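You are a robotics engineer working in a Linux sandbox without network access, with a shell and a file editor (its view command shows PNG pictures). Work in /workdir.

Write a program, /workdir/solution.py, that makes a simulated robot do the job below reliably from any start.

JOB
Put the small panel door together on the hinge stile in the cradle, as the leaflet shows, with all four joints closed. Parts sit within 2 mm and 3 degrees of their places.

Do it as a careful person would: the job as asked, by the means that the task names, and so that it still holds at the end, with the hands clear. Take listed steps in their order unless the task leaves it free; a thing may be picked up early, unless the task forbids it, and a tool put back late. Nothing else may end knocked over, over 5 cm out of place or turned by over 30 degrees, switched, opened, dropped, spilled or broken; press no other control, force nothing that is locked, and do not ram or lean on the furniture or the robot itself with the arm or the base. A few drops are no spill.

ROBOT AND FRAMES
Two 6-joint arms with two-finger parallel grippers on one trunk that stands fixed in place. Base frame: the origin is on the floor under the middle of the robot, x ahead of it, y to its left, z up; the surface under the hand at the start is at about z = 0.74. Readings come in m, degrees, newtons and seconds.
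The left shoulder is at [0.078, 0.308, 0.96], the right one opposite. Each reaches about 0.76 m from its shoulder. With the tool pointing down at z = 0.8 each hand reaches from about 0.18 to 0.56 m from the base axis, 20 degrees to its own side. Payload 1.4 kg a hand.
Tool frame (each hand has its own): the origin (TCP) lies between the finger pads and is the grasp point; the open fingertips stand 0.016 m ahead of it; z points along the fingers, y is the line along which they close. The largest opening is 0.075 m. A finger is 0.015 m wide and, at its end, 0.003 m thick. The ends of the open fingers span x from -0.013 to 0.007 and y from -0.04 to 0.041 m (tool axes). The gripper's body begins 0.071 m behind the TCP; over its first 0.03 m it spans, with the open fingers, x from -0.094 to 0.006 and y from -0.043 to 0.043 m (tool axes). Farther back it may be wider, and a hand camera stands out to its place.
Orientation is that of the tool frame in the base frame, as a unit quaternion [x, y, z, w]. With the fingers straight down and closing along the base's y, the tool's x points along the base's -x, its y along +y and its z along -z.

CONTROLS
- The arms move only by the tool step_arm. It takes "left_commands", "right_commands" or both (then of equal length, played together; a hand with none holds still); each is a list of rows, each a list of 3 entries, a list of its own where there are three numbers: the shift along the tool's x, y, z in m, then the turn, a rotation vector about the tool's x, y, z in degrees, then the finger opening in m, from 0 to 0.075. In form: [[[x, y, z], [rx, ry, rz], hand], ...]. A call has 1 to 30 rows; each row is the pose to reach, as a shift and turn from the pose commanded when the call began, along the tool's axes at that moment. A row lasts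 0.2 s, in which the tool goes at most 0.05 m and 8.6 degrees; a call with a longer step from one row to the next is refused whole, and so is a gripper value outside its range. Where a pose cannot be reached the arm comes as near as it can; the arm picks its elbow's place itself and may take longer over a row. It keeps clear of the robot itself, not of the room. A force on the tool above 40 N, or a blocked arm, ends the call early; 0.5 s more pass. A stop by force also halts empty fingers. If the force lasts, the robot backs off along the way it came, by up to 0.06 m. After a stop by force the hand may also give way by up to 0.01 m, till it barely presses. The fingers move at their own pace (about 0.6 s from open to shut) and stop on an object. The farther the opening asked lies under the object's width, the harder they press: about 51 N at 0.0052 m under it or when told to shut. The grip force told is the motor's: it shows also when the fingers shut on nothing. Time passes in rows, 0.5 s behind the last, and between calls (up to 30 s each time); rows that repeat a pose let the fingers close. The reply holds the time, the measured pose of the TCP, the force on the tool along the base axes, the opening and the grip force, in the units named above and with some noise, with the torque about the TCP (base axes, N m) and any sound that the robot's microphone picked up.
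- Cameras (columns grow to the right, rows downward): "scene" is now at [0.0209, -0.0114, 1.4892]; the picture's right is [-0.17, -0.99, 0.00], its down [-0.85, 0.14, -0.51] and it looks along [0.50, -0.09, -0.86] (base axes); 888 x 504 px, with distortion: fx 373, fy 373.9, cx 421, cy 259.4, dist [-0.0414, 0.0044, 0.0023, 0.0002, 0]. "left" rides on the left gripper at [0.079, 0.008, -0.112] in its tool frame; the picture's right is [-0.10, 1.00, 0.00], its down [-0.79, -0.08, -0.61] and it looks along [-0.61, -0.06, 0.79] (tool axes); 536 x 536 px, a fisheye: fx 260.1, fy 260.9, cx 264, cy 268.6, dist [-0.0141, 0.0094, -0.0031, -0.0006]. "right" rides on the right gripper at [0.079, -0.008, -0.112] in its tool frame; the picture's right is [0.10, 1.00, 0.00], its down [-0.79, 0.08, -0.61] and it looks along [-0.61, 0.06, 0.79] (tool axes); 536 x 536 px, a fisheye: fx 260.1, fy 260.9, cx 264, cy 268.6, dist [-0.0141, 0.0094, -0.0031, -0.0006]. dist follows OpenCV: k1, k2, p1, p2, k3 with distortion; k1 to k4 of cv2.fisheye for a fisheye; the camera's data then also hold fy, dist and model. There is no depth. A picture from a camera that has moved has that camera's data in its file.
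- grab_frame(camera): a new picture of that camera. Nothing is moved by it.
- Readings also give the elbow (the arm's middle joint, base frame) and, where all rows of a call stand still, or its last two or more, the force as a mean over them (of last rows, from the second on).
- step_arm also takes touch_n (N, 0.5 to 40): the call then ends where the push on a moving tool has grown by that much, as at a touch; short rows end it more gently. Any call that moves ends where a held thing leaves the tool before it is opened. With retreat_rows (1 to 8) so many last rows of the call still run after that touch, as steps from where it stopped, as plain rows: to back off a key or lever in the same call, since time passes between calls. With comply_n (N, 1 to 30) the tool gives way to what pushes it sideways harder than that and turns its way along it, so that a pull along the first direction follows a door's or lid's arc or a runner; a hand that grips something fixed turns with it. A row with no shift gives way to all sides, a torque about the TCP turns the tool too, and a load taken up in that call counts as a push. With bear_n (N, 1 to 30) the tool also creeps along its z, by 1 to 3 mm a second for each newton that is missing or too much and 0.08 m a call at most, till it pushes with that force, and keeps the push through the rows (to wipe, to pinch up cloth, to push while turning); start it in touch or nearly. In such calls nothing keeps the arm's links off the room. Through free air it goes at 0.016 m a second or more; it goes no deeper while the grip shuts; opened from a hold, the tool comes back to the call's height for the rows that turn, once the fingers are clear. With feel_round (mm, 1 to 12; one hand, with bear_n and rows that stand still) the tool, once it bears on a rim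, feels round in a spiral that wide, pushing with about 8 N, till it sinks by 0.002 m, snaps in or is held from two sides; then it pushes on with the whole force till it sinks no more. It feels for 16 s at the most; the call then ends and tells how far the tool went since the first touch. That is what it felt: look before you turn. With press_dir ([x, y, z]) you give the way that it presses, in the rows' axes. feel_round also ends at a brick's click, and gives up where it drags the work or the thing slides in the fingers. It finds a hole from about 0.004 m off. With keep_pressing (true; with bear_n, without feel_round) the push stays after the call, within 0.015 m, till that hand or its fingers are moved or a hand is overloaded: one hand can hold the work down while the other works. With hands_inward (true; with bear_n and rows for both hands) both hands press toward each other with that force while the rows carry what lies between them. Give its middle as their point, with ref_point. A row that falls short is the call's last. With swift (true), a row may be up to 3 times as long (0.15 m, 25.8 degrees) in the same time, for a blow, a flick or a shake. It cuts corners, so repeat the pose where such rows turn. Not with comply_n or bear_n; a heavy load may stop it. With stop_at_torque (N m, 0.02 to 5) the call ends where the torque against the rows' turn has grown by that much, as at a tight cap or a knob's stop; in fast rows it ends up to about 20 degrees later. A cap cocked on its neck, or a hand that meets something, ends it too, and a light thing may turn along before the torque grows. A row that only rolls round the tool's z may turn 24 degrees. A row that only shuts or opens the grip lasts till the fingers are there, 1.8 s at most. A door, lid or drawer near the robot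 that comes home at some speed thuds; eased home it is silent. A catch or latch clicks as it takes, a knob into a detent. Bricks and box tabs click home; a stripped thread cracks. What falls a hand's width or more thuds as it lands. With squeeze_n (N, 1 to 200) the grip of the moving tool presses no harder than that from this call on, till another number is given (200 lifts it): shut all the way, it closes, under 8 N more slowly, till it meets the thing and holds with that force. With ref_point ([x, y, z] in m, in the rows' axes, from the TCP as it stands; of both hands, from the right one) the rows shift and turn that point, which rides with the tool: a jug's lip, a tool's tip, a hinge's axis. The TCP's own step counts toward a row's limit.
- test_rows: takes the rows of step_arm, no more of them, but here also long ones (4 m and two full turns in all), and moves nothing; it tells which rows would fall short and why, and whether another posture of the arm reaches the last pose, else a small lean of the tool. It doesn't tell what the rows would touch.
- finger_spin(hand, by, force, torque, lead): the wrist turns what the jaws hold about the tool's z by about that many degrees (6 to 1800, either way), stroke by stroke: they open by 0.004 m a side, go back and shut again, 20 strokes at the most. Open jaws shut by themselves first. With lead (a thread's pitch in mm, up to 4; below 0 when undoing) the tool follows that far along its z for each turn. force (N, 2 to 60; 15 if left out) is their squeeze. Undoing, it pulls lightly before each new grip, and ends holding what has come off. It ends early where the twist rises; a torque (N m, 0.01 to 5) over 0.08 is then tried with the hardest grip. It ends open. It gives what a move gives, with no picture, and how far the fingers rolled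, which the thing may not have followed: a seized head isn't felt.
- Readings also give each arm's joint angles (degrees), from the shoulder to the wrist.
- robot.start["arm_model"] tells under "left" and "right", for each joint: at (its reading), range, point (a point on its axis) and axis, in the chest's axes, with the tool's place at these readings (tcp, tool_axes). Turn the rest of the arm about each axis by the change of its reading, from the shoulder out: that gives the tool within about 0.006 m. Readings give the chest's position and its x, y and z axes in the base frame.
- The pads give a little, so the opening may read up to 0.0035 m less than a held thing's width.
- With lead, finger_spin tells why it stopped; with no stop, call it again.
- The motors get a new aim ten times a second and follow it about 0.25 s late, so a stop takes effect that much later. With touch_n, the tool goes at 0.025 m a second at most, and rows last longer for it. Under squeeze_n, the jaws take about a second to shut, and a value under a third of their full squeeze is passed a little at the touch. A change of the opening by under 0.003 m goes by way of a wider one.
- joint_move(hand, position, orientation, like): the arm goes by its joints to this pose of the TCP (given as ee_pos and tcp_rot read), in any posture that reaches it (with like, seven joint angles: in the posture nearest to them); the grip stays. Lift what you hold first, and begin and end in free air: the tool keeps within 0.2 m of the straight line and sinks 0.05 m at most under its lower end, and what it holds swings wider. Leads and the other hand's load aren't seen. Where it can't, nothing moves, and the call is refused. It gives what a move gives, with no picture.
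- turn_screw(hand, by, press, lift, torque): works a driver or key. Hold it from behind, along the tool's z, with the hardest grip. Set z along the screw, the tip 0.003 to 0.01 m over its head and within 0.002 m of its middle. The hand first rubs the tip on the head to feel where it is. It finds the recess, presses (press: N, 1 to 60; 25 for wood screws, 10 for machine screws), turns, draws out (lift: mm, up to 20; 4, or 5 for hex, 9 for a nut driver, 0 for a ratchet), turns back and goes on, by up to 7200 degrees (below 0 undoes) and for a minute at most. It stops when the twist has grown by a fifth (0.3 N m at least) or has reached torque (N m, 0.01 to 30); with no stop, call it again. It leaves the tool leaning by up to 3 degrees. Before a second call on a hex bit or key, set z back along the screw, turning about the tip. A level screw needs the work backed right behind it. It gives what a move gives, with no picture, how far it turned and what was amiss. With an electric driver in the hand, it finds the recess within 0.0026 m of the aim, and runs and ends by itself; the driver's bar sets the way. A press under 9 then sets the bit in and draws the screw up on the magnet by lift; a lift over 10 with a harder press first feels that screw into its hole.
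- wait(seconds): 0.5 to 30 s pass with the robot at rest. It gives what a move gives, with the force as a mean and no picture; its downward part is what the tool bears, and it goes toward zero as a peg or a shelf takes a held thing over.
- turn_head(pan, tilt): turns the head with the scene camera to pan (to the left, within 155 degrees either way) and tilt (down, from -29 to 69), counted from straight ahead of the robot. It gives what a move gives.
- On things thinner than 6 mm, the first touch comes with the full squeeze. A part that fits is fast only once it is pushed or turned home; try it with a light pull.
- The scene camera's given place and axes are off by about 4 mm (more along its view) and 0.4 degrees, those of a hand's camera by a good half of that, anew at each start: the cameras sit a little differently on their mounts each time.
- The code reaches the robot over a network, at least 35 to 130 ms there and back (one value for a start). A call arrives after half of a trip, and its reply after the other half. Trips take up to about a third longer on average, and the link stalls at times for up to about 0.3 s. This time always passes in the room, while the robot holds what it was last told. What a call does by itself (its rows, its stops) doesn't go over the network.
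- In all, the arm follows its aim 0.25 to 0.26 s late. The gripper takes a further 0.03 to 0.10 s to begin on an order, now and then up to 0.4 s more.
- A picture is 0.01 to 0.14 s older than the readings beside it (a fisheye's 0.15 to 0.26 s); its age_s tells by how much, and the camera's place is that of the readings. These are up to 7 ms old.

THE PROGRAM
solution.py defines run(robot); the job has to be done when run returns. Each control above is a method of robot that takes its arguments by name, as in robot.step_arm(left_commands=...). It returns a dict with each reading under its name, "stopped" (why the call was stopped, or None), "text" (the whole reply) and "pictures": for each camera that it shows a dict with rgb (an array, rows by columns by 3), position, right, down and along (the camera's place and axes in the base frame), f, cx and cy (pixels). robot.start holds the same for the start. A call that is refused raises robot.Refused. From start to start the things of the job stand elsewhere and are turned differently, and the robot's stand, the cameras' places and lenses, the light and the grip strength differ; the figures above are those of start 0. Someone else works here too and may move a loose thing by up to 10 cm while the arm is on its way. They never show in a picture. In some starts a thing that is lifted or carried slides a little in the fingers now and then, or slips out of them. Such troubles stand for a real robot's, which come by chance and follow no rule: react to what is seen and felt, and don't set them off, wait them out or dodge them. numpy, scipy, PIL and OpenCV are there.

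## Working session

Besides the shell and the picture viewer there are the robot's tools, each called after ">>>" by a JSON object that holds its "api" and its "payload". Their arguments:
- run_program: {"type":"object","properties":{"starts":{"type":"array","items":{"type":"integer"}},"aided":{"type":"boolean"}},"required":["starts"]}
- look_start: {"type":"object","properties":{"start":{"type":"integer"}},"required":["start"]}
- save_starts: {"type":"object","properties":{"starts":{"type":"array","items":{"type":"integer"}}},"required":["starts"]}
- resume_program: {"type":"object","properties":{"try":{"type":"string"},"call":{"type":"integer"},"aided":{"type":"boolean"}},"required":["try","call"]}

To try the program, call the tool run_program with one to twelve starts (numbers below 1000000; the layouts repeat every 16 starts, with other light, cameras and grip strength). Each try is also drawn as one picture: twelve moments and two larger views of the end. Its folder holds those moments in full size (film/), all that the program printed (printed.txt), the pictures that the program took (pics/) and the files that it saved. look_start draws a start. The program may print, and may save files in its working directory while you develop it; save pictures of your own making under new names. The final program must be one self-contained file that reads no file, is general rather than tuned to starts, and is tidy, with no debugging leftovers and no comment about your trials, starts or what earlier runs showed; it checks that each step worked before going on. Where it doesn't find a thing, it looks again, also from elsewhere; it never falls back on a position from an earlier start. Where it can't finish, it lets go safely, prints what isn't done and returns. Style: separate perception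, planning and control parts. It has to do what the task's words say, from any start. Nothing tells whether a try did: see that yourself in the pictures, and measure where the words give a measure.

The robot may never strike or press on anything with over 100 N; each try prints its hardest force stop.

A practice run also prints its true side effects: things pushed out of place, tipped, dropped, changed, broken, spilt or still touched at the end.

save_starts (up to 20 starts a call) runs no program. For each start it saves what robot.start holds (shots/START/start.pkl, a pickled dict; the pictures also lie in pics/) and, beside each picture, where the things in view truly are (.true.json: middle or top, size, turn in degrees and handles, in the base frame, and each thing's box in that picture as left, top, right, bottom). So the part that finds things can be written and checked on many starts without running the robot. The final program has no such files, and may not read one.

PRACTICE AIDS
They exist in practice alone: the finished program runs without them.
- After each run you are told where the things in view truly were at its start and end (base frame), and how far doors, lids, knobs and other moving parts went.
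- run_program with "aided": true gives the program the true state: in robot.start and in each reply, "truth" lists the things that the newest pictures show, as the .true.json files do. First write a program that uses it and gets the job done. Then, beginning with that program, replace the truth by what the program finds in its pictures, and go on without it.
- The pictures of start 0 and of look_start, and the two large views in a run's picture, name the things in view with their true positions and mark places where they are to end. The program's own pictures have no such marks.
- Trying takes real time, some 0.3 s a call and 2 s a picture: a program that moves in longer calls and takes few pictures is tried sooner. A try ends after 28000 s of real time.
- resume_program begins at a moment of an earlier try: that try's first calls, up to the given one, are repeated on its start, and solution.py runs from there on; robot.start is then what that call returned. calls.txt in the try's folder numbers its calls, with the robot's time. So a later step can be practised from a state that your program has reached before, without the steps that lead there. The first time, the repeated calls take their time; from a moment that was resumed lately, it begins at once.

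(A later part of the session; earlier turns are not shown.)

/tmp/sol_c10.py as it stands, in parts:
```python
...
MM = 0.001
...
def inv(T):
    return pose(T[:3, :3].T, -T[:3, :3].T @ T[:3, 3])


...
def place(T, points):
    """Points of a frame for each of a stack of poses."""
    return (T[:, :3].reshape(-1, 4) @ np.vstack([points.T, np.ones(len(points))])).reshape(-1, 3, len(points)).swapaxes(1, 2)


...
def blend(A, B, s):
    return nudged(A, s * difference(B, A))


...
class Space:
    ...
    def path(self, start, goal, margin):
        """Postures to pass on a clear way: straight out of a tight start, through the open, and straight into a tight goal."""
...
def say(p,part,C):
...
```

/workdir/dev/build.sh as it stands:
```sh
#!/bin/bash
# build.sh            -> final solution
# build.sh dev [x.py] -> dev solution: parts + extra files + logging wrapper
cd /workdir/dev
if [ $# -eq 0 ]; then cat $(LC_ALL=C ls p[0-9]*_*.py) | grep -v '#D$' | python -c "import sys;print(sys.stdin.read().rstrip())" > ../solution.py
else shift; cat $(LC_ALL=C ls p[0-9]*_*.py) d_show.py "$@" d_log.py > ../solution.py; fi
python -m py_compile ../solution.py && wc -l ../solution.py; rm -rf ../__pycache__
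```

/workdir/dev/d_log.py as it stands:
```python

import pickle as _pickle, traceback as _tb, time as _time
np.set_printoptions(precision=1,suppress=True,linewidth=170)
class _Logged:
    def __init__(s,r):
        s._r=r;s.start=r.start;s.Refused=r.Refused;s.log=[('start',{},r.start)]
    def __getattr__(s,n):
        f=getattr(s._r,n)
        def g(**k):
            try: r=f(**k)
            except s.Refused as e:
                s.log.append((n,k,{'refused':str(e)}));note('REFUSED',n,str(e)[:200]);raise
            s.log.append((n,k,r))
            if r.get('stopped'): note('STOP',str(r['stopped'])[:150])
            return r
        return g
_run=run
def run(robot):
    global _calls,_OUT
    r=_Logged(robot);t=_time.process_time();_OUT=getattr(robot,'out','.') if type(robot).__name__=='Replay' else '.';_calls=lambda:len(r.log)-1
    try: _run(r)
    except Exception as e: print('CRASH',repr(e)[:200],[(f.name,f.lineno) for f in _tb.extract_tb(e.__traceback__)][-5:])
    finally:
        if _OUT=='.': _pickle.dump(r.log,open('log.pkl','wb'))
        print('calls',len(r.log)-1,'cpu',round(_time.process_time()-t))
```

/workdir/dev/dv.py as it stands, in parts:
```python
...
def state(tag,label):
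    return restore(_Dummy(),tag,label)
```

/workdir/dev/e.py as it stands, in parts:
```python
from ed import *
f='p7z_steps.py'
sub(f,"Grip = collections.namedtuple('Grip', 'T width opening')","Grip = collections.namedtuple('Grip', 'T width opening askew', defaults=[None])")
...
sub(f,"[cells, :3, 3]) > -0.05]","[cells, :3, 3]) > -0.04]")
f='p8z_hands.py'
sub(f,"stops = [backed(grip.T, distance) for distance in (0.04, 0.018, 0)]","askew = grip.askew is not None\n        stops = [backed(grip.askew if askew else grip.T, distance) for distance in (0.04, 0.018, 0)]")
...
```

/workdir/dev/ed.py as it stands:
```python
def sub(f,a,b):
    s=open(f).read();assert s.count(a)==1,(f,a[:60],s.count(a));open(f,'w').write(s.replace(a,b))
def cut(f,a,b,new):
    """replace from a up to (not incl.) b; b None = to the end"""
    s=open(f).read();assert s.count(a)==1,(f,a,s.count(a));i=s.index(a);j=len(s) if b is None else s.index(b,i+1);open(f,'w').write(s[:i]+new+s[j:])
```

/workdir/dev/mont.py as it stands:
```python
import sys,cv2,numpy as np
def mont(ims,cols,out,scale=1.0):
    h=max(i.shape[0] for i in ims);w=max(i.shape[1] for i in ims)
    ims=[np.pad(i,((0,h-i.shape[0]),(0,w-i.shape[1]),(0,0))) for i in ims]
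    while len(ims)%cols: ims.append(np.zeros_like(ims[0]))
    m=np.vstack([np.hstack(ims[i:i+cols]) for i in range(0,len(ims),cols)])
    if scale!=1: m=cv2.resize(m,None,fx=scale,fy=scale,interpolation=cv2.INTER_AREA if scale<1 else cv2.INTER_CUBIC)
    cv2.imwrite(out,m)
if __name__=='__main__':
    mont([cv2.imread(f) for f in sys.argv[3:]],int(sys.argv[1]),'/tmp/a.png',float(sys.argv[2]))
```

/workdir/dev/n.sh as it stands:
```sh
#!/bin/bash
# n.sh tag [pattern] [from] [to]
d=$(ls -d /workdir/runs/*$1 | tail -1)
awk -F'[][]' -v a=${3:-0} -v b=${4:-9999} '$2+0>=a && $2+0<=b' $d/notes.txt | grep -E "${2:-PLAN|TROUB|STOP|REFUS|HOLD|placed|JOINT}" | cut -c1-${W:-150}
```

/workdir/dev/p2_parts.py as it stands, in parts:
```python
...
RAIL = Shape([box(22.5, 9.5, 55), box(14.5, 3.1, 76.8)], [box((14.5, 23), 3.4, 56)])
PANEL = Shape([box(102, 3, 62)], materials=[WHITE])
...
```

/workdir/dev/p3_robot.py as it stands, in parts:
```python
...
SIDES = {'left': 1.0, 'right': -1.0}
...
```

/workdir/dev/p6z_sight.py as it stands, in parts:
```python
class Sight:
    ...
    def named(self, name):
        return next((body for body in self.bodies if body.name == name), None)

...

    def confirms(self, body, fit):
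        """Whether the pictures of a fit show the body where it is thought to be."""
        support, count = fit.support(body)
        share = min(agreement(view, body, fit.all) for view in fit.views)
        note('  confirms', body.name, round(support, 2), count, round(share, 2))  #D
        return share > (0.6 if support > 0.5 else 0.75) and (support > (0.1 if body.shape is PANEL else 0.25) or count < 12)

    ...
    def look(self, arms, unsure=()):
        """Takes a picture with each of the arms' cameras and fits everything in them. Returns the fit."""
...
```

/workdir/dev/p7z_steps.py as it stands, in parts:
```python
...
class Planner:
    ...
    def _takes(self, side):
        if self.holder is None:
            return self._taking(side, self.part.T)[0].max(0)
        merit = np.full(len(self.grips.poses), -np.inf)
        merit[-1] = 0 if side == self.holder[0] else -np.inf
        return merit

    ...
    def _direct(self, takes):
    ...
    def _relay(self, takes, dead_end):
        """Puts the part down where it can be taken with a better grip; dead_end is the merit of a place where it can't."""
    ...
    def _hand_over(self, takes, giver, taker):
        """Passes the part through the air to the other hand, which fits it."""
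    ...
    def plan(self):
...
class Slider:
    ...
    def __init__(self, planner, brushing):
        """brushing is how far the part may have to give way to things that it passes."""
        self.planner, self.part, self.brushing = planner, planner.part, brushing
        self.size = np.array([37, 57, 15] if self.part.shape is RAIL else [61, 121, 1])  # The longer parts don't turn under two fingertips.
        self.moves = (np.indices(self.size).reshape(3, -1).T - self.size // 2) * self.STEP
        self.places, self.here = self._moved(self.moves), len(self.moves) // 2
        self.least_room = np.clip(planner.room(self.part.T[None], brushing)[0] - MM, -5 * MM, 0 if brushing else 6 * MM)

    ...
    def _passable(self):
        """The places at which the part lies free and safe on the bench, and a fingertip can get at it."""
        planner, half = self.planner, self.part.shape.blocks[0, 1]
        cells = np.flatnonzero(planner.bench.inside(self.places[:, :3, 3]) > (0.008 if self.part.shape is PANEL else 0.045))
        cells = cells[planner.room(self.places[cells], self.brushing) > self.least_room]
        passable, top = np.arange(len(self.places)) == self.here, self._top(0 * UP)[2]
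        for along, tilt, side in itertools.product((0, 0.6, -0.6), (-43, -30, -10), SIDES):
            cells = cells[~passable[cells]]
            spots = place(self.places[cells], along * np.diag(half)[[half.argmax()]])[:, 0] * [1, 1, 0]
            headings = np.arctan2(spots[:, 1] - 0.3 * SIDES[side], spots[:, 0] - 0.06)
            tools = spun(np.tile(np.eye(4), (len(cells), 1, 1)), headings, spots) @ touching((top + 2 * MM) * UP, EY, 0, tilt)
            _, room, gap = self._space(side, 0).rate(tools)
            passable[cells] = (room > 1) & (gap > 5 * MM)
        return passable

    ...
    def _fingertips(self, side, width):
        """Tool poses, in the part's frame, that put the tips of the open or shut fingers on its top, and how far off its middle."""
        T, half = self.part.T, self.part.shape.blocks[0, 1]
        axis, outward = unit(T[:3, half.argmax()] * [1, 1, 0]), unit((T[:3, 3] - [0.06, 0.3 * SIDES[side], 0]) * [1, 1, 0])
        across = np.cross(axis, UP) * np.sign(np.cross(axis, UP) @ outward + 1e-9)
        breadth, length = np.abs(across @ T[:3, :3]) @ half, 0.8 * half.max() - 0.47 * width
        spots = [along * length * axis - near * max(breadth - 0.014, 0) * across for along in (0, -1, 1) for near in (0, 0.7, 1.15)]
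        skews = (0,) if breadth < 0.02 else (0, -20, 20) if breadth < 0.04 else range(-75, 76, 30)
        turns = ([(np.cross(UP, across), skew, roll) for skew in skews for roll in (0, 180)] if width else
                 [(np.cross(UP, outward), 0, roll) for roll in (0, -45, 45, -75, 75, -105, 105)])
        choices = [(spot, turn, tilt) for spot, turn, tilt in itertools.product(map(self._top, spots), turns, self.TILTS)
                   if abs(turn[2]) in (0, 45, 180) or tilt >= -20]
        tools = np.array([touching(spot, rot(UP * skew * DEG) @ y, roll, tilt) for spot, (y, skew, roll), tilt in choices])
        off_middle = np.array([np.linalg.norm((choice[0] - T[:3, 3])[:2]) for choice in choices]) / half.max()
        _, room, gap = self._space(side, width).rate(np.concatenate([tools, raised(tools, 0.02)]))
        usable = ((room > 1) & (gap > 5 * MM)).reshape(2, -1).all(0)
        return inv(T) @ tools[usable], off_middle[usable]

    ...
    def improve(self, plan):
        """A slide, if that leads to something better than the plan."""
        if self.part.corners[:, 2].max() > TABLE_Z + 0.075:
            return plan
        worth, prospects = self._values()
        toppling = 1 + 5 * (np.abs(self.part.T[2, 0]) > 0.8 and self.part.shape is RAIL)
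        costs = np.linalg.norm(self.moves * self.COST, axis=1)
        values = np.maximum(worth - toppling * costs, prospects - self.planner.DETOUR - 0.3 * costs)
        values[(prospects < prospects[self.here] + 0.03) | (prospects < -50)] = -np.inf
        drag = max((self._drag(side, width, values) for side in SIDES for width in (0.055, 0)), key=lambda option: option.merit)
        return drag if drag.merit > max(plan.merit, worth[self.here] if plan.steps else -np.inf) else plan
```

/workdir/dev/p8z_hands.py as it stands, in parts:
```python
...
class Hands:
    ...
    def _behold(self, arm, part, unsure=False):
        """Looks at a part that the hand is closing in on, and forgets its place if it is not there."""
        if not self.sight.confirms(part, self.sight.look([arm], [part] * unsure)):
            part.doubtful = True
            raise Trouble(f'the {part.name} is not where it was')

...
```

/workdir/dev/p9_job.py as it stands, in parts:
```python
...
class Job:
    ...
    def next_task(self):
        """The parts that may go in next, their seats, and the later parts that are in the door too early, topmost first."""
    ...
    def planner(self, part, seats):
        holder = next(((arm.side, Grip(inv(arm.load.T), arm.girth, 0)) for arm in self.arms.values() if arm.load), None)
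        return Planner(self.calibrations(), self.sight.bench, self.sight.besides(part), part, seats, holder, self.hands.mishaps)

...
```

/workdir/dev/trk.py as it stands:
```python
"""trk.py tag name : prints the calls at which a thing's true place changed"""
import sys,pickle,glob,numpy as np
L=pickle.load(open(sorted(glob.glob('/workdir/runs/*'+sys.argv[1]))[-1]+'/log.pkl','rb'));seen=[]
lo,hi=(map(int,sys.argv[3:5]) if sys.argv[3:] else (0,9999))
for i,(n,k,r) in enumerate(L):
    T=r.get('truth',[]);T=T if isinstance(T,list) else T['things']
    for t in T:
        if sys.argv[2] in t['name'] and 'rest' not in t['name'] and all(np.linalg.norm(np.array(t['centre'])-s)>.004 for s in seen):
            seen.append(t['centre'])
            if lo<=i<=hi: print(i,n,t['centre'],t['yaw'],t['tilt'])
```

```bash
cd /workdir/dev; cat > /tmp/q.py <<'E'
import sys;sys.path.insert(0,'/workdir/dev')
from dv import *
job=state('031_start186','done54')
parts,seats,_=job.next_task();part=job.sight.named('rail 2');C=job.sight.named('cradle').T
print(part.T)
P=job.planner(part,seats);takes={s:P._takes(s) for s in SIDES}
print({s:(t.max(),np.isfinite(t).sum()) for s,t in takes.items()})
print('direct',say(P._direct(takes),part,C))
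print('relay',say(P._relay(takes,-5),part,C))
for s in itertools.permutations(SIDES): print('hand',say(P._hand_over(takes,*s),part,C))
t=takes['left'];i=np.argsort(-t)[:12]
for k in i: T=part.T@P.grips.poses[k];print(round(t[k],2),P.grips.widths[k],P.grips.poses[k][:3,3]*1e3,T[:3,2],T[:3,0],P.grips.firmness[k])
print('leaflet',job.sight.named('leaflet').T)
E
python /tmp/q.py
```

```text
[[ 0.03  1.   -0.09  0.61]
 [ 0.   -0.09 -1.    0.14]
 [-1.    0.03 -0.01  0.76]
 [ 0.    0.    0.    1.  ]]
{'left': (np.float64(-inf), np.int64(0)), 'right': (np.float64(-inf), np.int64(0))}
direct -inf 
relay -inf 
hand -inf 
hand -inf 
-inf 0.045 [  0.  -13.7 -47. ] [ 1.   -0.09  0.03] [-0.09 -1.   -0.01] -0.6958240026145927
-inf 0.045 [  0.  -13.7 -47. ] [ 1.   -0.09  0.03] [0.09 1.   0.01] -0.6958240026145927
-inf 0.045 [  0.   -13.63 -48.04] [ 0.98 -0.22  0.03] [-0.22 -0.98 -0.01] -0.6997624776741326
-inf 0.045 [  0.   -13.63 -48.04] [ 0.98 -0.22  0.03] [0.22 0.98 0.01] -0.6997624776741326
-inf 0.045 [  0.   -13.43 -49.07] [ 0.94 -0.34  0.03] [-0.34 -0.94 -0.02] -0.7034979845511855
-inf 0.045 [  0.   -13.43 -49.07] [ 0.94 -0.34  0.03] [0.34 0.94 0.02] -0.7034979845511855
-inf 0.045 [  0.   -13.09 -50.06] [ 0.89 -0.46  0.03] [-0.46 -0.89 -0.02] -0.6514236996176554
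-inf 0.045 [  0.   -13.09 -50.06] [ 0.89 -0.46  0.03] [0.46 0.89 0.02] -0.706979255173211
-inf 0.045 [  0.   -12.63 -51.  ] [ 0.82 -0.58  0.03] [0.57 0.82 0.02] -0.7101607581571837
-inf 0.045 [  0.   -12.05 -51.87] [ 0.74 -0.68  0.02] [0.68 0.74 0.03] -0.713002626058896
-inf 0.045 [  0.   -11.36 -52.66] [ 0.64 -0.77  0.02] [0.77 0.64 0.03] -0.7154705525271237
-inf 0.045 [  0.   -10.57 -53.35] [ 0.54 -0.84  0.02] [-0.84 -0.54 -0.03] -0.7175356799874303
leaflet [[-0.07  0.85  0.52  0.74]
 [-1.   -0.06 -0.04 -0.04]
 [-0.   -0.52  0.85  0.78]
 [ 0.    0.    0.    1.  ]]
```

```bash
cd /workdir/dev; mkdir -p bak/c12 && cp p*_*.py bak/c12/; python - <<'E'
from ed import *
sub('p6z_sight.py','''    def confirms(self, body, fit):
        """Whether the pictures of a fit show the body where it is thought to be."""''','''    def confirms(self, body, fit, leeway=0):
        """Whether the pictures of a fit show the body where it is thought to be; leeway points of its outline need not be seen."""''')
sub('p6z_sight.py','''and (support > (0.1 if body.shape is PANEL else 0.25) or count < 12)''','''and (support * count > (0.1 if body.shape is PANEL else 0.25) * (count - leeway) or count < 12)''')
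sub('p8z_hands.py','''self.sight.look([arm], [part] * unsure)):''','''self.sight.look([arm], [part] * unsure), 40):''')
sub('p7z_steps.py','''        """brushing is how far the part may have to give way to things that it passes."""
        self.planner, self.part, self.brushing = planner, planner.part, brushing
''','''        """brushing is how far the part may have to give way to things that it passes; with it, its very ends may be touched too."""
        self.planner, self.part, self.brushing = planner, planner.part, brushing
        self.ends = [end * (self.part.shape.bounds[1].max() - 6 * MM) for end in (-1, 1) if brushing]
''')
sub('p7z_steps.py','''        for along, tilt, side in itertools.product((0, 0.6, -0.6), (-43, -30, -10), SIDES):
            cells = cells[~passable[cells]]
            spots = place(self.places[cells], along * np.diag(half)[[half.argmax()]])[:, 0] * [1, 1, 0]''','''        for along, tilt, side in itertools.product([0, 0.6 * half.max(), -0.6 * half.max()] + self.ends, (-43, -30, -10), SIDES):
            cells = cells[~passable[cells]]
            spots = place(self.places[cells], along * np.eye(3)[[half.argmax()]])[:, 0] * [1, 1, 0]''')
sub('p7z_steps.py','''for along in (0, -1, 1) for near in (0, 0.7, 1.15)]
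''','''for along in (0, -1, 1) for near in (0, 0.7, 1.15)]
        spots += [end * axis for end in self.ends if not width]
''')
sub('p7z_steps.py','''        toppling = 1 + 5 * (np.abs(self.part.T[2, 0]) > 0.8 and self.part.shape is RAIL)
        costs = np.linalg.norm(self.moves * self.COST, axis=1)
        values = np.maximum(worth - toppling * costs, prospects - self.planner.DETOUR - 0.3 * costs)''','''        costs = np.linalg.norm(self.moves * self.COST, axis=1)
        values = np.maximum(worth - costs, prospects - self.planner.DETOUR - 0.3 * costs)
        if self.part.shape is RAIL and abs(self.part.T[2, 0]) > 0.8:
            values -= 12 * np.abs(self.moves[:, :2] @ self.part.T[:2, 1])  # On its edge, a rail topples when it is pushed crosswise.''')
E
cat > /tmp/q.py <<'E'
import sys;sys.path.insert(0,'/workdir/dev')
from dv import *
import glob
for tag,lab in (('031_start186','done54'),('031_start186','done54')):
  job=state(tag,lab)
  parts,seats,_=job.next_task();part=job.sight.named('rail 2');C=job.sight.named('cradle').T
  for k in range(4):
    t=time.time();p=job.planner(part,seats).plan();print(say(p,part,C),time.time()-t)
    if not p.steps or p.steps[-1][0]!='drag': break
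    s=p.steps[-1];part.T=blend(part.T,s[2][-1]@inv(s[2][0])@part.T,.8)
E
python /tmp/q.py; ls ../runs/031_start185/*.pkl; W=150 ./n.sh 031_start185 'PLAN|TROUB|discov|CHECK' | head -20
```

```text
-1.0 drag l by [  0. -15.  15.] tilt 43 w0.055 6.988856554031372
-0.1 take l w19/47 at[-7  0 -4] tilt30; fit l x-0.1 z[ 9  0 -5] short 0 1.329779863357544
-0.9 drag l by [ 0.  0. 15.] tilt 39 w0.055 5.507405042648315
-0.1 take l w19/47 at[-7  0 -4] tilt30; fit l x-0.1 z[ 9  0 -5] short 0 1.257148265838623
../runs/031_start185/faces.pkl
../runs/031_start185/log.pkl
../runs/031_start185/state_done106.pkl
../runs/031_start185/state_hover_r1.pkl
[6] discover cradle ([0.68, 0.67, 165.0, 1.43], array([554.1,  40.9, 797.3]), array([ 0.,  0., 10.]))
[6] discover leaflet ([0.8, 0.57, 120.0, 1.45], array([788.7,  -1.7, 783.8]), array([ 0.1, -5.1,  8.6]))
[6] discover panel rest ([0.58, 0.55, 128.0, 1.21], array([ 474.5, -228.8,  755. ]), array([ 0.1, -0.1, 10. ]))
[6] discover rail rest ([1.0, 0.79, 62.0, 1.87], array([474.7, 316.5, 755.1]), array([ 0. , -0.1, 10. ]))
[6] discover rail 1 ([1.0, 0.71, 38.0, 1.78], array([448.1, 150.3, 749.5]), array([ 0., 10., -0.]))
[6] discover rail 2 ([0.92, 0.75, 46.0, 1.74], array([736.9, 356.7, 749.5]), array([ 0., 10., -0.]))
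[34] PLAN rail 2 -2.0 drag l by [-165.   90.   15.] tilt 43 w0.055
[41] TROUBLE the rail 2 is not where it was
[47] discover rail 2 ([0.9, 0.78, 33.0, 1.76], array([813.1, 354.8, 749.5]), array([ 0., 10., -0.]))
[59] PLAN rail 1 -0.5 take l w45/73 at[ 0 11 16] tilt0; fit l x0.1 z[ 0 10  0] short 0
[84] CHECKPOINT hover_r1
[106] CHECKPOINT done106
[110] TROUBLE found no way to bring the rail 2 to its place
[121] discover rail 2 ([0.83, 0.69, 197.0, 1.61], array([813.4, 355.1, 748.7]), array([ 0., 10.,  0.]))
[127] TROUBLE found no way to bring the rail 2 to its place
[139] discover rail 2 ([0.86, 0.7, 179.0, 1.64], array([813.9, 354.6, 748.9]), array([ 0.1, 10. , -0. ]))
[145] TROUBLE found no way to bring the rail 2 to its place
[157] discover rail 2 ([0.92, 0.75, 223.0, 1.75], array([813.9, 355. , 749.2]), array([ 0.1, 10. ,  0. ]))
[163] TROUBLE found no way to bring the rail 2 to its place
[175] discover rail 2 ([0.89, 0.75, 226.0, 1.72], array([813.6, 354.8, 749.3]), array([ 0.1, 10. , -0. ]))
```

```bash
cd /workdir/dev; python - <<'E'
from ed import *
sub('p7z_steps.py','''            values -= 12 * np.abs(self.moves[:, :2] @ self.part.T[:2, 1])  # On its edge, a rail topples when it is pushed crosswise.''','''            values[costs < 0.15] = -np.inf  # On its edge, a rail only rocks under a short push.''')
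E
cat > /tmp/q.py <<'E'
import sys;sys.path.insert(0,'/workdir/dev')
from dv import *
import glob
for tag,lab in (('031_start186','done54'),('031_start186','done54'),('031_start185','done106'),):
  job=state(tag,lab)
  parts,seats,_=job.next_task();part=job.sight.named('rail 2');C=job.sight.named('cradle').T
  print(part.T[:3,3],part.T[:3,2])
  for k in range(5):
    t=time.time();p=job.planner(part,seats).plan();print(say(p,part,C),time.time()-t)
    if not p.steps or p.steps[-1][0]!='drag': break
    s=p.steps[-1];print('    at',(inv(part.T)@s[2][0]@[0,0,.016,1])[:3]*1e3,s[2][0][:3,1]);part.T=blend(part.T,s[2][-1]@inv(s[2][0])@part.T,.8)
E
python /tmp/q.py
```

```text
[0.61 0.14 0.76] [-0.09 -1.   -0.01]
-1.0 drag l by [-45.  45.   0.] tilt 43 w0.055 10.497074604034424
    at [-27.26   0.94  -0.2 ] [0.09 1.   0.  ]
-0.0 take l w19/47 at[ 0  0 -2] tilt15; fit l x-0.1 z[10  0 -3] short 0 1.332270860671997
[0.61 0.14 0.76] [-0.09 -1.   -0.01]
-1.0 drag l by [-30.  45.  15.] tilt 43 w0.055 10.251152515411377
    at [-27.26   0.94  -0.2 ] [0.09 1.   0.  ]
-0.0 take l w19/47 at[ 0  0 -2] tilt15; fit l x-0.1 z[10  0 -3] short 0 1.1945817470550537
[0.81 0.36 0.75] [ 0.35 -0.94  0.01]
-inf  7.184243202209473
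```

```bash
cd /workdir/dev; ./build.sh dev
```

```text
2701 ../solution.py
```

>>> {"api": "run_program", "payload": {"starts": [218,234,220,250], "aided": true}}

```text
start 218: the program ran to its end; ended at 968 s after 368 calls; force stops 0; side effects: none; picture: runs/032_start218/film.png
truly, at the start (base frame, m): door rail middle [0.604, 0.14, 0.762], turned 67.0 degrees; door rail middle [0.373, -0.05, 0.749], turned -128.0 degrees; plywood panel middle [0.522, -0.281, 0.81], turned -22.0 degrees; plain stile middle [0.492, -0.355, 0.78], turned -22.0 degrees; hinge stile middle [0.5, -0.01, 0.774], turned -90.0 degrees; panel rest middle [0.507, -0.318, 0.755], turned -22.0 degrees; rail rest middle [0.534, 0.3, 0.755], turned -87.0 degrees
truly, at the end (base frame, m): door rail middle [0.5, 0.107, 0.852], turned -90.0 degrees; door rail middle [0.5, -0.128, 0.852], turned 90.0 degrees; plywood panel middle [0.5, -0.011, 0.851], turned 90.0 degrees; plain stile middle [0.5, -0.011, 0.929], turned 90.0 degrees; panel rest middle [0.507, -0.318, 0.755], turned -22.0 degrees
Setback: the rail 2 is not where it was.
The door is together and its joints are closed.
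calls 368 cpu 215

start 234: the program ran to its end; ended at 968 s after 370 calls; force stops 0; side effects: none; picture: runs/032_start234/film.png
truly, at the start (base frame, m): door rail middle [0.604, 0.14, 0.762], turned 67.0 degrees; door rail middle [0.373, -0.05, 0.749], turned -128.0 degrees; plywood panel middle [0.522, -0.281, 0.81], turned -22.0 degrees; plain stile middle [0.492, -0.355, 0.78], turned -22.0 degrees; hinge stile middle [0.5, -0.01, 0.774], turned -90.0 degrees; panel rest middle [0.507, -0.318, 0.755], turned -22.0 degrees; rail rest middle [0.534, 0.3, 0.755], turned -87.0 degrees
truly, at the end (base frame, m): door rail middle [0.5, -0.128, 0.852], turned 90.0 degrees; door rail middle [0.5, 0.107, 0.852], turned -90.0 degrees; plywood panel middle [0.5, -0.011, 0.851], turned -90.0 degrees; plain stile middle [0.5, -0.01, 0.929], turned 90.0 degrees; panel rest middle [0.507, -0.32, 0.755], turned -21.0 degrees; rail rest middle [0.534, 0.298, 0.755], turned -86.0 degrees
Setback: the left arm cannot reach.
Setback: the right arm cannot reach.
Setback: the right arm was stopped: stopped in row 1 (right hand): the held thing left the tool; the commanded pose is now the measured one.
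The door is together and its joints are closed.
calls 370 cpu 209

start 220: the program ran to its end; ended at 1201 s after 455 calls; force stops 0; side effects: none; picture: runs/032_start220/film.png
truly, at the start (base frame, m): door rail middle [0.46, 0.025, 0.749], turned 152.0 degrees; door rail middle [0.67, -0.09, 0.774], turned 99.0 degrees; plywood panel middle [0.51, -0.36, 0.81], turned 28.0 degrees; plain stile middle [0.548, -0.43, 0.78], turned 28.0 degrees; hinge stile middle [0.6, -0.06, 0.774], turned -90.0 degrees; panel rest middle [0.529, -0.395, 0.755], turned 28.0 degrees; rail rest middle [0.59, 0.23, 0.755], turned -90.0 degrees
truly, at the end (base frame, m): door rail middle [0.6, 0.058, 0.852], turned -90.0 degrees; door rail middle [0.6, -0.178, 0.852], turned 90.0 degrees; plywood panel middle [0.6, -0.061, 0.851], turned 90.0 degrees; plain stile middle [0.6, -0.06, 0.929], turned 90.0 degrees; panel rest middle [0.529, -0.394, 0.755], turned 29.0 degrees
Setback: the rail 2 has slipped out of the right hand.
Setback: the groove of the rail 2 faces the wrong way.
Setback: the panel is not where it was put.
The door is together and its joints are closed.
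calls 455 cpu 218

start 250: the program ran to its end; ended at 975 s after 358 calls; force stops 0; side effects: none; picture: runs/032_start250/film.png
truly, at the start (base frame, m): door rail middle [0.604, 0.14, 0.762], turned 67.0 degrees; door rail middle [0.373, -0.05, 0.749], turned -128.0 degrees; plywood panel middle [0.522, -0.281, 0.81], turned -22.0 degrees; plain stile middle [0.492, -0.355, 0.78], turned -22.0 degrees; hinge stile middle [0.5, -0.01, 0.774], turned -90.0 degrees; panel rest middle [0.507, -0.318, 0.755], turned -22.0 degrees; rail rest middle [0.534, 0.3, 0.755], turned -87.0 degrees
truly, at the end (base frame, m): door rail middle [0.5, -0.128, 0.852], turned 90.0 degrees; door rail middle [0.5, 0.107, 0.852], turned -90.0 degrees; plywood panel middle [0.5, -0.01, 0.851], turned 90.0 degrees; plain stile middle [0.5, -0.011, 0.929], turned 90.0 degrees; panel rest middle [0.507, -0.318, 0.755], turned -22.0 degrees
Setback: the rail 2 is not where it was.
Setback: the left arm cannot reach.
The door is together and its joints are closed.
calls 358 cpu 200
```

```bash
cd /workdir/dev; for t in 218 234 250 220; do echo == $t; W=150 ./n.sh 032_start$t 'TROUBLE|PLAN|HOLD|placed|JOINT'; done
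```

```text
== 218
[44] PLAN rail 2 -1.0 drag l by [-30.  45.  15.] tilt 43 w0.055
[55] TROUBLE the rail 2 is not where it was
[72] PLAN rail 2 -1.5 drag l by [-0. 15. 15.] tilt 32 w0.055
[91] PLAN rail 2 -1.1 take l w45/73 at[ 0 13 -3] tilt22; fit l x-0.1 z[ 0  9 -4] short 0
[136] placed [0.1 0.3 0.3 0.1 0.3 0.3] est-true [ 0.8 -0.6  0.3] tilt 180
[140] PLAN rail 1 -0.5 take r w45/73 at[  0 -13  -3] tilt22; fit r x0.1 z[ 0  9 -4] short 0
[183] placed [-0.7  0.2  0.4 -0.7  0.2  0.4] est-true [-0.1 -0.3  0.4] tilt 0
[187] PLAN panel -0.7 take r w6/34 at[-38   0  50] tilt52; fit r x0.0 z[-8  0 -6] short 0
[306] placed [ 0.1 -0.9 -0.5  0.1  0.2 -0.8] est-true [0.2 0.5 0.3] tilt 0
[309] PLAN stile -0.2 take r w19/47 at[-51   0  11] tilt60; fit r x0.0 z[-9  0 -5] short 0
[361] placed [0.5 0.4 0.3 0.5 0.7 0.7] est-true [0.5 0.6 1. ] tilt 180
[367] JOINTS [0.8 0.6] (np.float64(0.5023646274093422), np.int64(138)) est-true [0.4 0.1 1.2] tilt 180
== 234
[43] PLAN rail 2 -1.8 drag l by [ -0. -30.  30.] tilt 39 w0.055
[62] PLAN rail 1 -0.4 take r w45/73 at[  0 -11  16] tilt0; fit r x-0.1 z[ 0 10  0] short 0
[110] placed [-0.3  0.3  0.4 -0.3  0.3  0.4] est-true [ 0.4 -0.4  0.4] tilt 180
[114] PLAN rail 2 -1.4 take l w19/47 at[ 0  0 19] tilt23; lay [0.4 0.2]
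[138] TROUBLE the left arm cannot reach
[148] HOLDING rail 2 True
[210] placed [-0.   0.5  0.3 -0.   0.5  0.3] est-true [0.4 1.4 0.3] tilt 0
[214] PLAN panel -0.8 take r w6/34 at[-38   0  58] tilt60; fit r x0.0 z[-9  0 -5] short 0
[229] TROUBLE the right arm cannot reach
[234] TROUBLE the right arm was stopped: stopped in row 1 (right hand): the held thing left the tool; the commanded pose is now the measured one
[247] PLAN panel -2.1 take l w6/24 at[86  0 48] tilt84; fit l x0.0 z[ 9  0 -4] short 40
[299] placed [-0. -0.  0. -0. -0.  0.] est-true [0. 0. 1.] tilt 0
[302] PLAN stile -0.5 take r w19/47 at[-73   0  11] tilt60; fit r x0.0 z[-9  0 -5] short 0
[363] placed [ 0.2  1.1  0.3  0.2 -0.5  0.6] est-true [0.2 0.3 1. ] tilt 180
[369] JOINTS [-0.2  0.4] (np.float64(0.44283988751764897), np.int64(152)) est-true [0.7 0.9 0.6] tilt 180
== 250
[46] PLAN rail 1 -0.5 take r w45/73 at[  0 -11  16] tilt0; fit r x-0.1 z[ 0 10  0] short 0
[88] placed [-0.2  0.1  0.2 -0.2  0.1  0.2] est-true [0.5 0.2 0.2] tilt 180
[95] PLAN rail 2 -2.4 drag l by [  15. -105.  -60.] tilt 43 w0.055
[106] TROUBLE the rail 2 is not where it was
[121] PLAN rail 2 -2.9 drag l by [ 15. 180. -30.] tilt 43 w0.055
[135] PLAN rail 2 -2.0 drag l by [-45. -30. -15.] tilt 43 w0.055
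[147] PLAN rail 2 -1.3 take l w45/73 at[ 0 10 19] tilt23; fit l x0.1 z[ 0  9 -4] short 0
[165] TROUBLE the left arm cannot reach
[177] HOLDING rail 2 True
[214] placed [-0.2  0.4  0.5 -0.2  0.4  0.5] est-true [0.3 0.9 0.5] tilt 0
[218] PLAN panel -0.8 take r w6/34 at[-38   0  58] tilt60; fit r x0.0 z[-9  0 -5] short 0
[284] placed [-0.3 -0.2 -0.1 -0.3  0.1 -0.5] est-true [0.8 0.9 0.7] tilt 0
[288] PLAN stile -0.3 take r w19/47 at[-29   0  18] tilt60; fit r x0.0 z[-9  0 -5] short 0
[351] placed [0.5 0.2 0.4 0.5 0.4 0.4] est-true [0.5 0.3 0.9] tilt 180
[357] JOINTS [0.8 0.6] (np.float64(0.6092994265883453), np.int64(116)) est-true [ 0.6 -0.2  1.2] tilt 180
== 220
[46] PLAN rail 2 -2.3 take r w45/73 at[ 0 -7 24] tilt60; HAND [0.5 0.1 1.1] to w45 at[  0   2 -31]; fit l x-0.1 z[ 0 10  0] short 0
[64] TROUBLE the rail 2 has slipped out of the right hand
[84] PLAN rail 2 -1.7 take r w45/73 at[0 2 8] tilt52; HAND [0.5 0.  1. ] to w19 at[-15   0 -49]; fit l x-0.1 z[10  0 -3] short 0
[131] TROUBLE the groove of the rail 2 faces the wrong way
[141] HOLDING rail 2 True
[188] placed [-0.   0.6  0.4 -0.   0.6  0.4] est-true [-0.6  1.3  0.4] tilt 0
[191] PLAN rail 1 -0.4 take l w45/73 at[  0 -11   1] tilt7; fit l x-0.1 z[ 0 10 -1] short 0
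[249] placed [ 0.4 -0.1 -0.1  0.4 -0.1 -0.1] est-true [ 0.9  0.4 -0.1] tilt 180
[252] PLAN panel -2.4 take r w6/34 at[-4  0 16] tilt30; HAND [0.5 0.  1. ] to w6 at[86  0 55]; fit l x0.0 z[10  0 -1] short 40
[353] placed [-0. -0.  0.  0.  0.  0.] est-true [-1. -0.  1.] tilt 0
[353] TROUBLE the panel is not where it was put
[360] PLAN stile -2.0 take r w19/37 at[-23   0  15] tilt7; HAND [ 0.5 -0.   1. ] to w19 at[118   0  16]; fit l x0.0 z[10  0 -1] short 0
[440] placed [0.1 0.6 0.8 0.1 0.7 0.7] est-true [0.1 0.7 1.2] tilt 180
[454] JOINTS [0.8 0.7] (np.float64(0.5576710782696046), np.int64(193)) est-true [-0.2  1.4  1.2] tilt 180
```

```bash
cd /workdir/dev; W=180 ./n.sh 032_start234 '.' 126 140; W=180 ./n.sh 032_start234 '.' 220 247;  W=180 ./n.sh 032_start250 '.' 158 167; python trk.py 032_start234 panel 0 250; cat ../runs/032_start234/calls.txt | sed -n 226,236p | cut -c1-200
```

```text
[128] look ['l'] ['[ 2.1 -1.5  1.2 -0.   0.1 -0. ]'] ce:0.50/251 rt:0.82/26 r2:0.67/208 r1:0.51/70
[128]   confirms rail 2 0.67 208 1.0
[129]   settle [ 0.2 -2.1 11.2 -5.3  0.2 -0.4] 4.4mm 0.38 bias [-0.  -1.8 -0.8 -0.5 -1.6 -1.2]
[130] before close [-2.1 -0.3 -2.2 -0.2  0.2 -0.3]
[131] width 0.0182
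[133]   confirms rail 2 0.75 105 1.0
[133] look ['l'] ['[ 0.6 -1.3  0.7 -0.   0.  -0.1]'] ce:0.52/291 r1:0.61/79 r2:0.75/105
[133] in hand [-0.8  2.  -0.4  0.2 -0.  -0.4] est-true [-2.3 -1.3  0.6] tilt 91
[135]   settle [  2.7  13.1  -5.4 -22.1  11.9  -1. ] 14.0mm 1.98 bias [ 0.3 -3.1  4.6 -3.6  0.9  1.3]
[136]   settle [  1.7   6.4   3.2 -24.3  11.5   1.6] 11.8mm 1.87 bias [  1.6   7.3   0.2 -21.3  10.4   0.8]
[137]   confirms rail 2 0.22 108 0.7
[137] look ['l'] ['[ 0.1  0.5  1.4 -0.4 -0.5  0.3]'] ce:0.60/238 rt:0.89/25 r1:0.67/67 r2:0.22/108
[138]   confirms rail 2 0.72 61 1.0
[138] look ['l'] ['[ 0.1  0.4  1.5 -0.3 -0.2  0.2]'] ce:0.61/239 rt:0.89/25 r1:0.65/67 r2:0.72/61
[138]     feet [10.3  3.9 47.6 10.3  3.9 47.6] tilt [ -0.2 -43.8  -0.7] F [1.3 1.4 5.1] est-true [-1.6 -1.5  0.8] tilt 134
[138] CHECKPOINT hover_r2
[138]   station [0. 0.]
[138] TROUBLE the left arm cannot reach
[220] look ['r'] ['[ 0.5  0.3 -0.2  0.  -0.   0.1]'] ce:0.40/122 pt:0.56/110 pl:0.36/165 se:0.74/76 r2:0.50/127
[220]   confirms panel 0.36 165 1.0
[223] look ['r'] ['[ 0.8 -0.1 -0.2 -0.  -0.   0. ]'] ce:0.37/101 pt:0.63/114 pl:0.34/159 se:0.72/74 r2:0.47/129
[223]   confirms panel 0.34 159 1.0
[226] look ['r'] ['[ 0.9  0.  -0.3  0.  -0.1  0. ]'] ce:0.36/71 pt:0.63/124 pl:0.33/178 se:0.71/71 r2:0.50/128
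[226]   confirms panel 0.33 178 1.0
[226] before close [ 1.6 -0.2  0.3 -0.1  0.1 -0.1]
[227] width 0.0054
[229]   confirms panel 0.54 150 1.0
[229] look ['r'] ['[ 0.2  0.1 -0.4 -0.  -0.   0. ]'] ce:0.40/66 pt:0.64/107 se:0.72/68 r2:0.49/130 pl:0.54/150
[229] in hand [  0.8  -1.4  -1.9  -0.5 -10.4   1.4] est-true [ -4.4 -14.7   3.2] tilt 2
[229] TROUBLE the right arm cannot reach
[234] STOP stopped in row 1 (right hand): the held thing left the tool; the commanded pose is now the measured one
[234] TROUBLE the right arm was stopped: stopped in row 1 (right hand): the held thing left the tool; the commanded pose is now the measured one
[240] stock panel rest:0.65 stile:1.00 rail rest:1.00 rail 1:1.00 rail 2:0.90
[240] discover panel rest ([0.36, 0.31, 69.0, 0.75], array([ 501.8, -313.1,  755. ]), array([-0., -0., 10.]))
[240] discover panel ([1.09, 0.74, 43.0, 1.76], array([ 523.4, -219.3,  779.5]), array([-0.1,  9.6,  2.6]))
[243] look ['r'] ['[ 0.6  1.7 -0.3  0.2  0.2 -0.2]'] ce:0.35/92 se:0.61/121 rt:0.63/21 r1:0.43/52 r2:0.39/18 pt:0.67/74 pl:0.42/110
[247] look ['l'] ['[-0.9  1.8  1.4  0.2 -0.4  0.1]'] ce:0.58/172 se:0.78/60 r2:0.10/106 pt:0.71/20 pl:0.76/75
[247] discover panel ([0.82, 0.6, 268.0, 1.43], array([ 516.3, -216.9,  788.3]), array([-0. ,  9.6,  2.8]))
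[247] PLAN panel -2.1 take l w6/24 at[86  0 48] tilt84; fit l x0.0 z[ 9  0 -4] short 40
[159] look ['l'] ['[ 1.  -0.4 -0.8 -0.1  0.2 -0.1]'] ce:0.19/7 pt:0.76/17 pl:0.45/7 rt:0.78/207 r1:0.66/17 r2:0.65/142
[159]   confirms rail 2 0.65 142 1.0
[160]   settle [ -2.    2.   -3.8 -16.3   2.8   1.3] 7.1mm 1.91 bias [ 1.1  4.3 -4.5 22.  -4.  -1.7]
[162] look ['l'] ['[-0.  -1.  -0.3 -0.1  0.3 -0.3]'] ce:0.20/7 pt:0.77/15 pl:0.53/5 rt:0.78/203 r1:0.63/18 r2:0.62/185
[162]   confirms rail 2 0.62 185 1.0
[164] before close [ 1.  -2.1  2.6 -0.  -0.4 -0.2]
[165] width 0.0442
[165] TROUBLE the left arm cannot reach
0 start [0.522, -0.281, 0.81] -22.0 0
228 step_arm [0.516, -0.281, 0.833] -22.0 2
233 step_arm [0.523, -0.224, 0.788] -20.0 74
226 604.6 s grab_frame
227 607.5 s step_arm
228 611.3 s step_arm
229 611.4 s grab_frame
230 612.9 s joint_move
231 614.6 s step_arm
232 615.4 s joint_move
233 618.2 s step_arm
234 619.0 s step_arm
235 619.8 s joint_move
236 621.6 s step_arm
```

```bash
cd /workdir/dev; cat p5_calib.py; cat p7_plan.py | sed -n 1,130p
```

```text
# ======================================================================================================
# Perception: where the hands truly are
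# ======================================================================================================

class Calibration:
    """Kalman estimate of how an arm differs from its readings: its base, its joints' zeros and sag, its camera's seat."""

    SIGMA = np.concatenate([np.full(3, 9 * MM), np.full(2, 0.9 * DEG), np.array([1, 1.2, 1.2, 2.5, 2.2, 2.2]) * DEG,
                            np.array([.5, .5, .5, .5, .4, .4]) * DEG, np.full(3, 1.6 * MM), np.full(3, 0.25 * DEG)])
    PLAY = np.array([0.3, 0.15, 0.15, 0.3, 0.35, 0.35]) * DEG

    def __init__(self, side):
        self.side, self.P, self.postures = side, np.diag(self.SIGMA ** 2), []
        self.local = np.eye(4)
        self._set(np.zeros(len(self.SIGMA)))

    def _set(self, x):
        self.x = x
        foot = np.array([.06, .3 * SIDES[self.side], .9])
        self.base = self.local @ shifted(turned(np.eye(4), [x[3], x[4], 0], foot), x[:3])
        self.mount = nudged(camera_mount(self.side), x[17:23])

    def bend(self, q):
        """True joint angles less those read."""
        pitch, swing = q[..., 1:4].sum(-1), q[..., 4] - np.pi / 2
        reach = np.sin(pitch) * (1 + np.cos(swing)) / 2
        load = np.stack([np.sin(q[..., 1]), np.sin(q[..., 1] + q[..., 2] - FOREARM_SET), reach, np.tanh(6 * reach),
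                         np.tanh(4 * np.sin(swing) * np.cos(pitch)), np.tanh(4 * np.sin(pitch) * np.sin(q[..., 5]))], -1)
        return self.x[5:11] + (load * self.x[11:17]) @ np.eye(6)[[1, 2, 3, 3, 4, 5]]

    def tool(self, q):
        return self.base @ forward(self.side, q + self.bend(q))

    def camera(self, q):
        return self.tool(q) @ self.mount

    def joints(self, T):
        """Readings at which the tool truly has the pose, or each of a stack of poses."""
        q = joints(self.side, inv(self.base) @ T)
        return q - self.bend(q - self.bend(q))

    def slack(self, q):
        """Degrees left to the joints' limits, both as read and as they truly stand."""
        return np.minimum(slack(q), slack(q + self.bend(q)) + 1)

    def room(self, T):
        return self.slack(self.joints(T))

    def _sensitivity(self, q):
        x, here, columns = self.x, self.camera(q), []
        for step in np.eye(len(x)) * 1e-5:
            self._set(x + step)
            columns.append(difference(self.camera(q), here) / 1e-5)
        self._set(x)
        return np.array(columns).T

    def doubt(self, q):
        """Covariance of the camera's predicted pose."""
        H, J = self._sensitivity(q), jacobian(self.side, q, self.camera(q)[:3, 3])
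        return H @ self.P @ H.T + (J * self.PLAY ** 2) @ J.T + spread(1.0, 0.12)

    def correct(self, q=None, T=None):
        """Makes the camera's pose at q come out as T, for moves near q; with no arguments, undoes that."""
        self.local = np.eye(4) if q is None else T @ inv(self.camera(q)) @ self.local
        self._set(self.x)

    def learn(self, q, T, cov):
        """Takes in a camera pose that was fitted with doubt(q) as its prior, once for each posture."""
        self.correct()
        if all(np.abs(q - seen).max() > 8 * DEG for seen in self.postures):
            self.postures.append(q)
            prior = self.doubt(q)
            gain = self.P @ self._sensitivity(q).T @ np.linalg.inv(prior)
            self._set(self.x + gain @ difference(T, self.camera(q)))
            self.P = self.P - gain @ (prior - cov) @ gain.T
        self.correct(q, T)


# ======================================================================================================
# Planning: clearance and paths
# ======================================================================================================

def part_balls(shape):
    """Balls along the rim of each of a part's flat blocks."""
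    centres, radii = [], []
    for lo, hi in shape.blocks:
        r = (hi[1] - lo[1]) / 2
        xs, zs = (np.linspace(lo[k] + r, hi[k] - r, 2 + int((hi[k] - lo[k] - 2 * r) / (18 * MM))) for k in (0, 2))
        rim = [(x, 0, z) for x, z in itertools.product(xs, zs) if x in xs[[0, -1]] or z in zs[[0, -1]]]
        centres += rim
        radii += [r] * len(rim)
    return np.array(centres), np.array(radii)


def gaps(centres, radii, other_centres, other_radii):
    """Least gap between each of a stack of ball sets and one other set."""
    squared = (centres ** 2).sum(-1)[..., None] + (other_centres ** 2).sum(-1) - 2 * centres @ other_centres.T
    return (np.sqrt(np.maximum(squared, 0)) - radii[:, None] - other_radii).min((-1, -2))


class Space:
    """The room that one arm has, with a given finger opening and load, among bodies and the other arm."""

    TIP_LEEWAY = 6 * MM
    TRUNK = Body('trunk', Shape([box(70, 70, (850, 1600)), box((-200, 165), 458, (785, 868)),
                                 box((0, 130), (235, 365), (850, 960)), box((0, 130), (-365, -235), (850, 960))]), np.eye(4))

    def __init__(self, calibration, bench, bodies, width, load=None, other=None):
        self.calibration, self.bench, self.bodies = calibration, bench, list(bodies)
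        self.other, self.load = other, load
        self.centres, self.radii = hand_balls(width)
        self.tips = np.flatnonzero((self.centres[:, 2] > 0))
        if load is not None:
            centres, radii = part_balls(load.shape)
            self.centres, self.radii = np.vstack([self.centres, apply(load.T, centres)]), np.concatenate([self.radii, radii])

    def balls(self, q):
        calibration = self.calibration
        links, radii = arm_balls(calibration.side, q + calibration.bend(q))
        centres = np.concatenate([place(calibration.tool(q), self.centres), apply(calibration.base, links)], 1)
        return centres.astype(np.float32), np.concatenate([self.radii, radii]).astype(np.float32)

    def clearance(self, q):
        """Least gap to anything for each of a stack of postures."""
        return np.concatenate([np.zeros(0)] + [self._clearance(q[i:i + 300]) for i in range(0, len(q), 300)])

    def _clearance(self, q):
        centres, radii = self.balls(q)
        height = self.bench.distance(centres) - radii
        height[:, self.tips] += self.TIP_LEEWAY
        gap = height.min(1)
        own = len(self.radii)
        gap = np.minimum(gap, (np.linalg.norm(centres[:, :own] - centres[:, own, None], axis=-1) - radii[:own] - radii[own]).min(1))
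        for body in self.bodies + [self.TRUNK]:
            balls = np.r_[:own, own + 4:len(radii)] if body is self.TRUNK else slice(None)
            gap = np.minimum(gap, (body.distance(centres[:, balls]) - radii[balls]).min(1))
        return gap if self.other is None else np.minimum(gap, gaps(centres, radii, *self.other) - 14 * MM)

    def rate(self, poses):
        """Joint angles, joint slack in degrees and clearance for each of a stack of tool poses."""
        q = self.calibration.joints(poses)
        room, gap = self.calibration.slack(q), np.full(len(q), -1.0)
        gap[room > 0] = self.clearance(q[room > 0])
        return q, room, gap

    def way_out(self, q, margin):
        """Postures, from q on, along the straight line that best leads into the open; a part in a seat goes up."""
        tool, first = self.calibration.tool(q), self.clearance(q[None])[0]
        back, reaches = -tool[:3, 2], np.arange(0, 0.17 if self.load else 0.11, 0.005)
        ways = [UP] if self.load and first < 0 else [back, unit(UP + back + 1e-3 * EX), UP, unit(UP - EX)]
        best = -np.inf, q[None]
        for direction in ways if first < margin else []:
            way, room, gap = self.rate(np.array([shifted(tool, reach * direction) for reach in reaches]))
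            way[0], gap[0], room[0] = q, first, 1
            count = np.cumprod((room > 0) & ((gap > first - 2 * MM) | (len(ways) == 1))).sum()
            gap = np.minimum(gap[:count], margin)
            best = max(best, (gap.sum() + gap.max() * (len(reaches) - count), way[:gap.argmax() + 1]), key=lambda option: option[0])
        return best[1]

    def path(self, start, goal, margin):
        """Postures to pass on a clear way: straight out of a tight start, through the open, and straight into a tight goal."""
        out, back = self.way_out(start, margin), self.way_out(goal, margin)[::-1]
        crossing = (self._crossing(out[-1], back[0], margin, self._safety)
                    or self._crossing(out[-1], back[0], margin - 0.01, self.clearance))
        if not crossing:
            raise Trouble(f'there is no clear way for the {self.calibration.side} arm')
        return [*out[1::2], out[-1], *crossing, *back[1:-1:2], goal]

    def _safety(self, q):
        """The clearance, which for a loaded hand also counts how far the load is from leaving the bench."""
        if not self.load:
            return self.clearance(q)
        return np.minimum(self.clearance(q), self.bench.inside((self.calibration.tool(q) @ self.load.T)[:, :3, 3]) - 0.03)

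    def _crossing(self, start, goal, margin, clearance):
        """Postures to pass on a clear way, if one is found; close to its ends the way may be as tight as they are."""
        ends = np.array([start, goal])
        tight, spots = clearance(ends) - 2 * MM, self.calibration.tool(ends)
        weights = np.array([1, 1, 0.7, 0.5, 0.4, 0.25])

        def clear(a, b):
            q = np.linspace(a, b, 2 + int(np.abs((b - a) * weights).sum() / (2.5 * DEG)))
            tools = self.calibration.tool(q)
            away = np.linalg.norm(tools[:, None, :3] - spots[:, :3], axis=-2) @ [0.05, 0.05, 0.05, 1]
            return (clearance(q) >= np.minimum(margin, (tight + 0.25 * away).min(1))).all()

        if clear(start, goal):
            return [goal]
        trees = [[(start, None)], [(goal, None)]]
        for attempt in range(1000):
            grown, met = trees[attempt % 2], trees[1 - attempt % 2]
            if attempt % 6 < 4:
                T = self.calibration.tool(grown[RANDOM.integers(len(grown))][0])
                aim = self.calibration.joints(nudged(T, RANDOM.normal([-.04, 0, .07, 0, 0, 0], [.06, .06, .06, .25, .25, .25])))
            else:
                aim = RANDOM.uniform(np.array([-60, -30, 50, -70, 20, -110]) * DEG, np.array([70, 50, 160, 80, 160, 110]) * DEG)
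            if self.calibration.slack(aim) < 2:
                continue
            near = min(grown, key=lambda node: np.linalg.norm((node[0] - aim) * weights))
            aim = near[0] + (aim - near[0]) * min(1, 30 * DEG / np.linalg.norm((aim - near[0]) * weights))
            if not clear(near[0], aim):
                continue
            grown.append((aim, near))
            far = min(met, key=lambda node: np.linalg.norm((node[0] - aim) * weights))
            if clear(aim, far[0]):
                way = self._trace(grown[-1])[::-1] + self._trace(far)
                return self._shorten(way[::-1] if attempt % 2 else way, clear)
        return []
```

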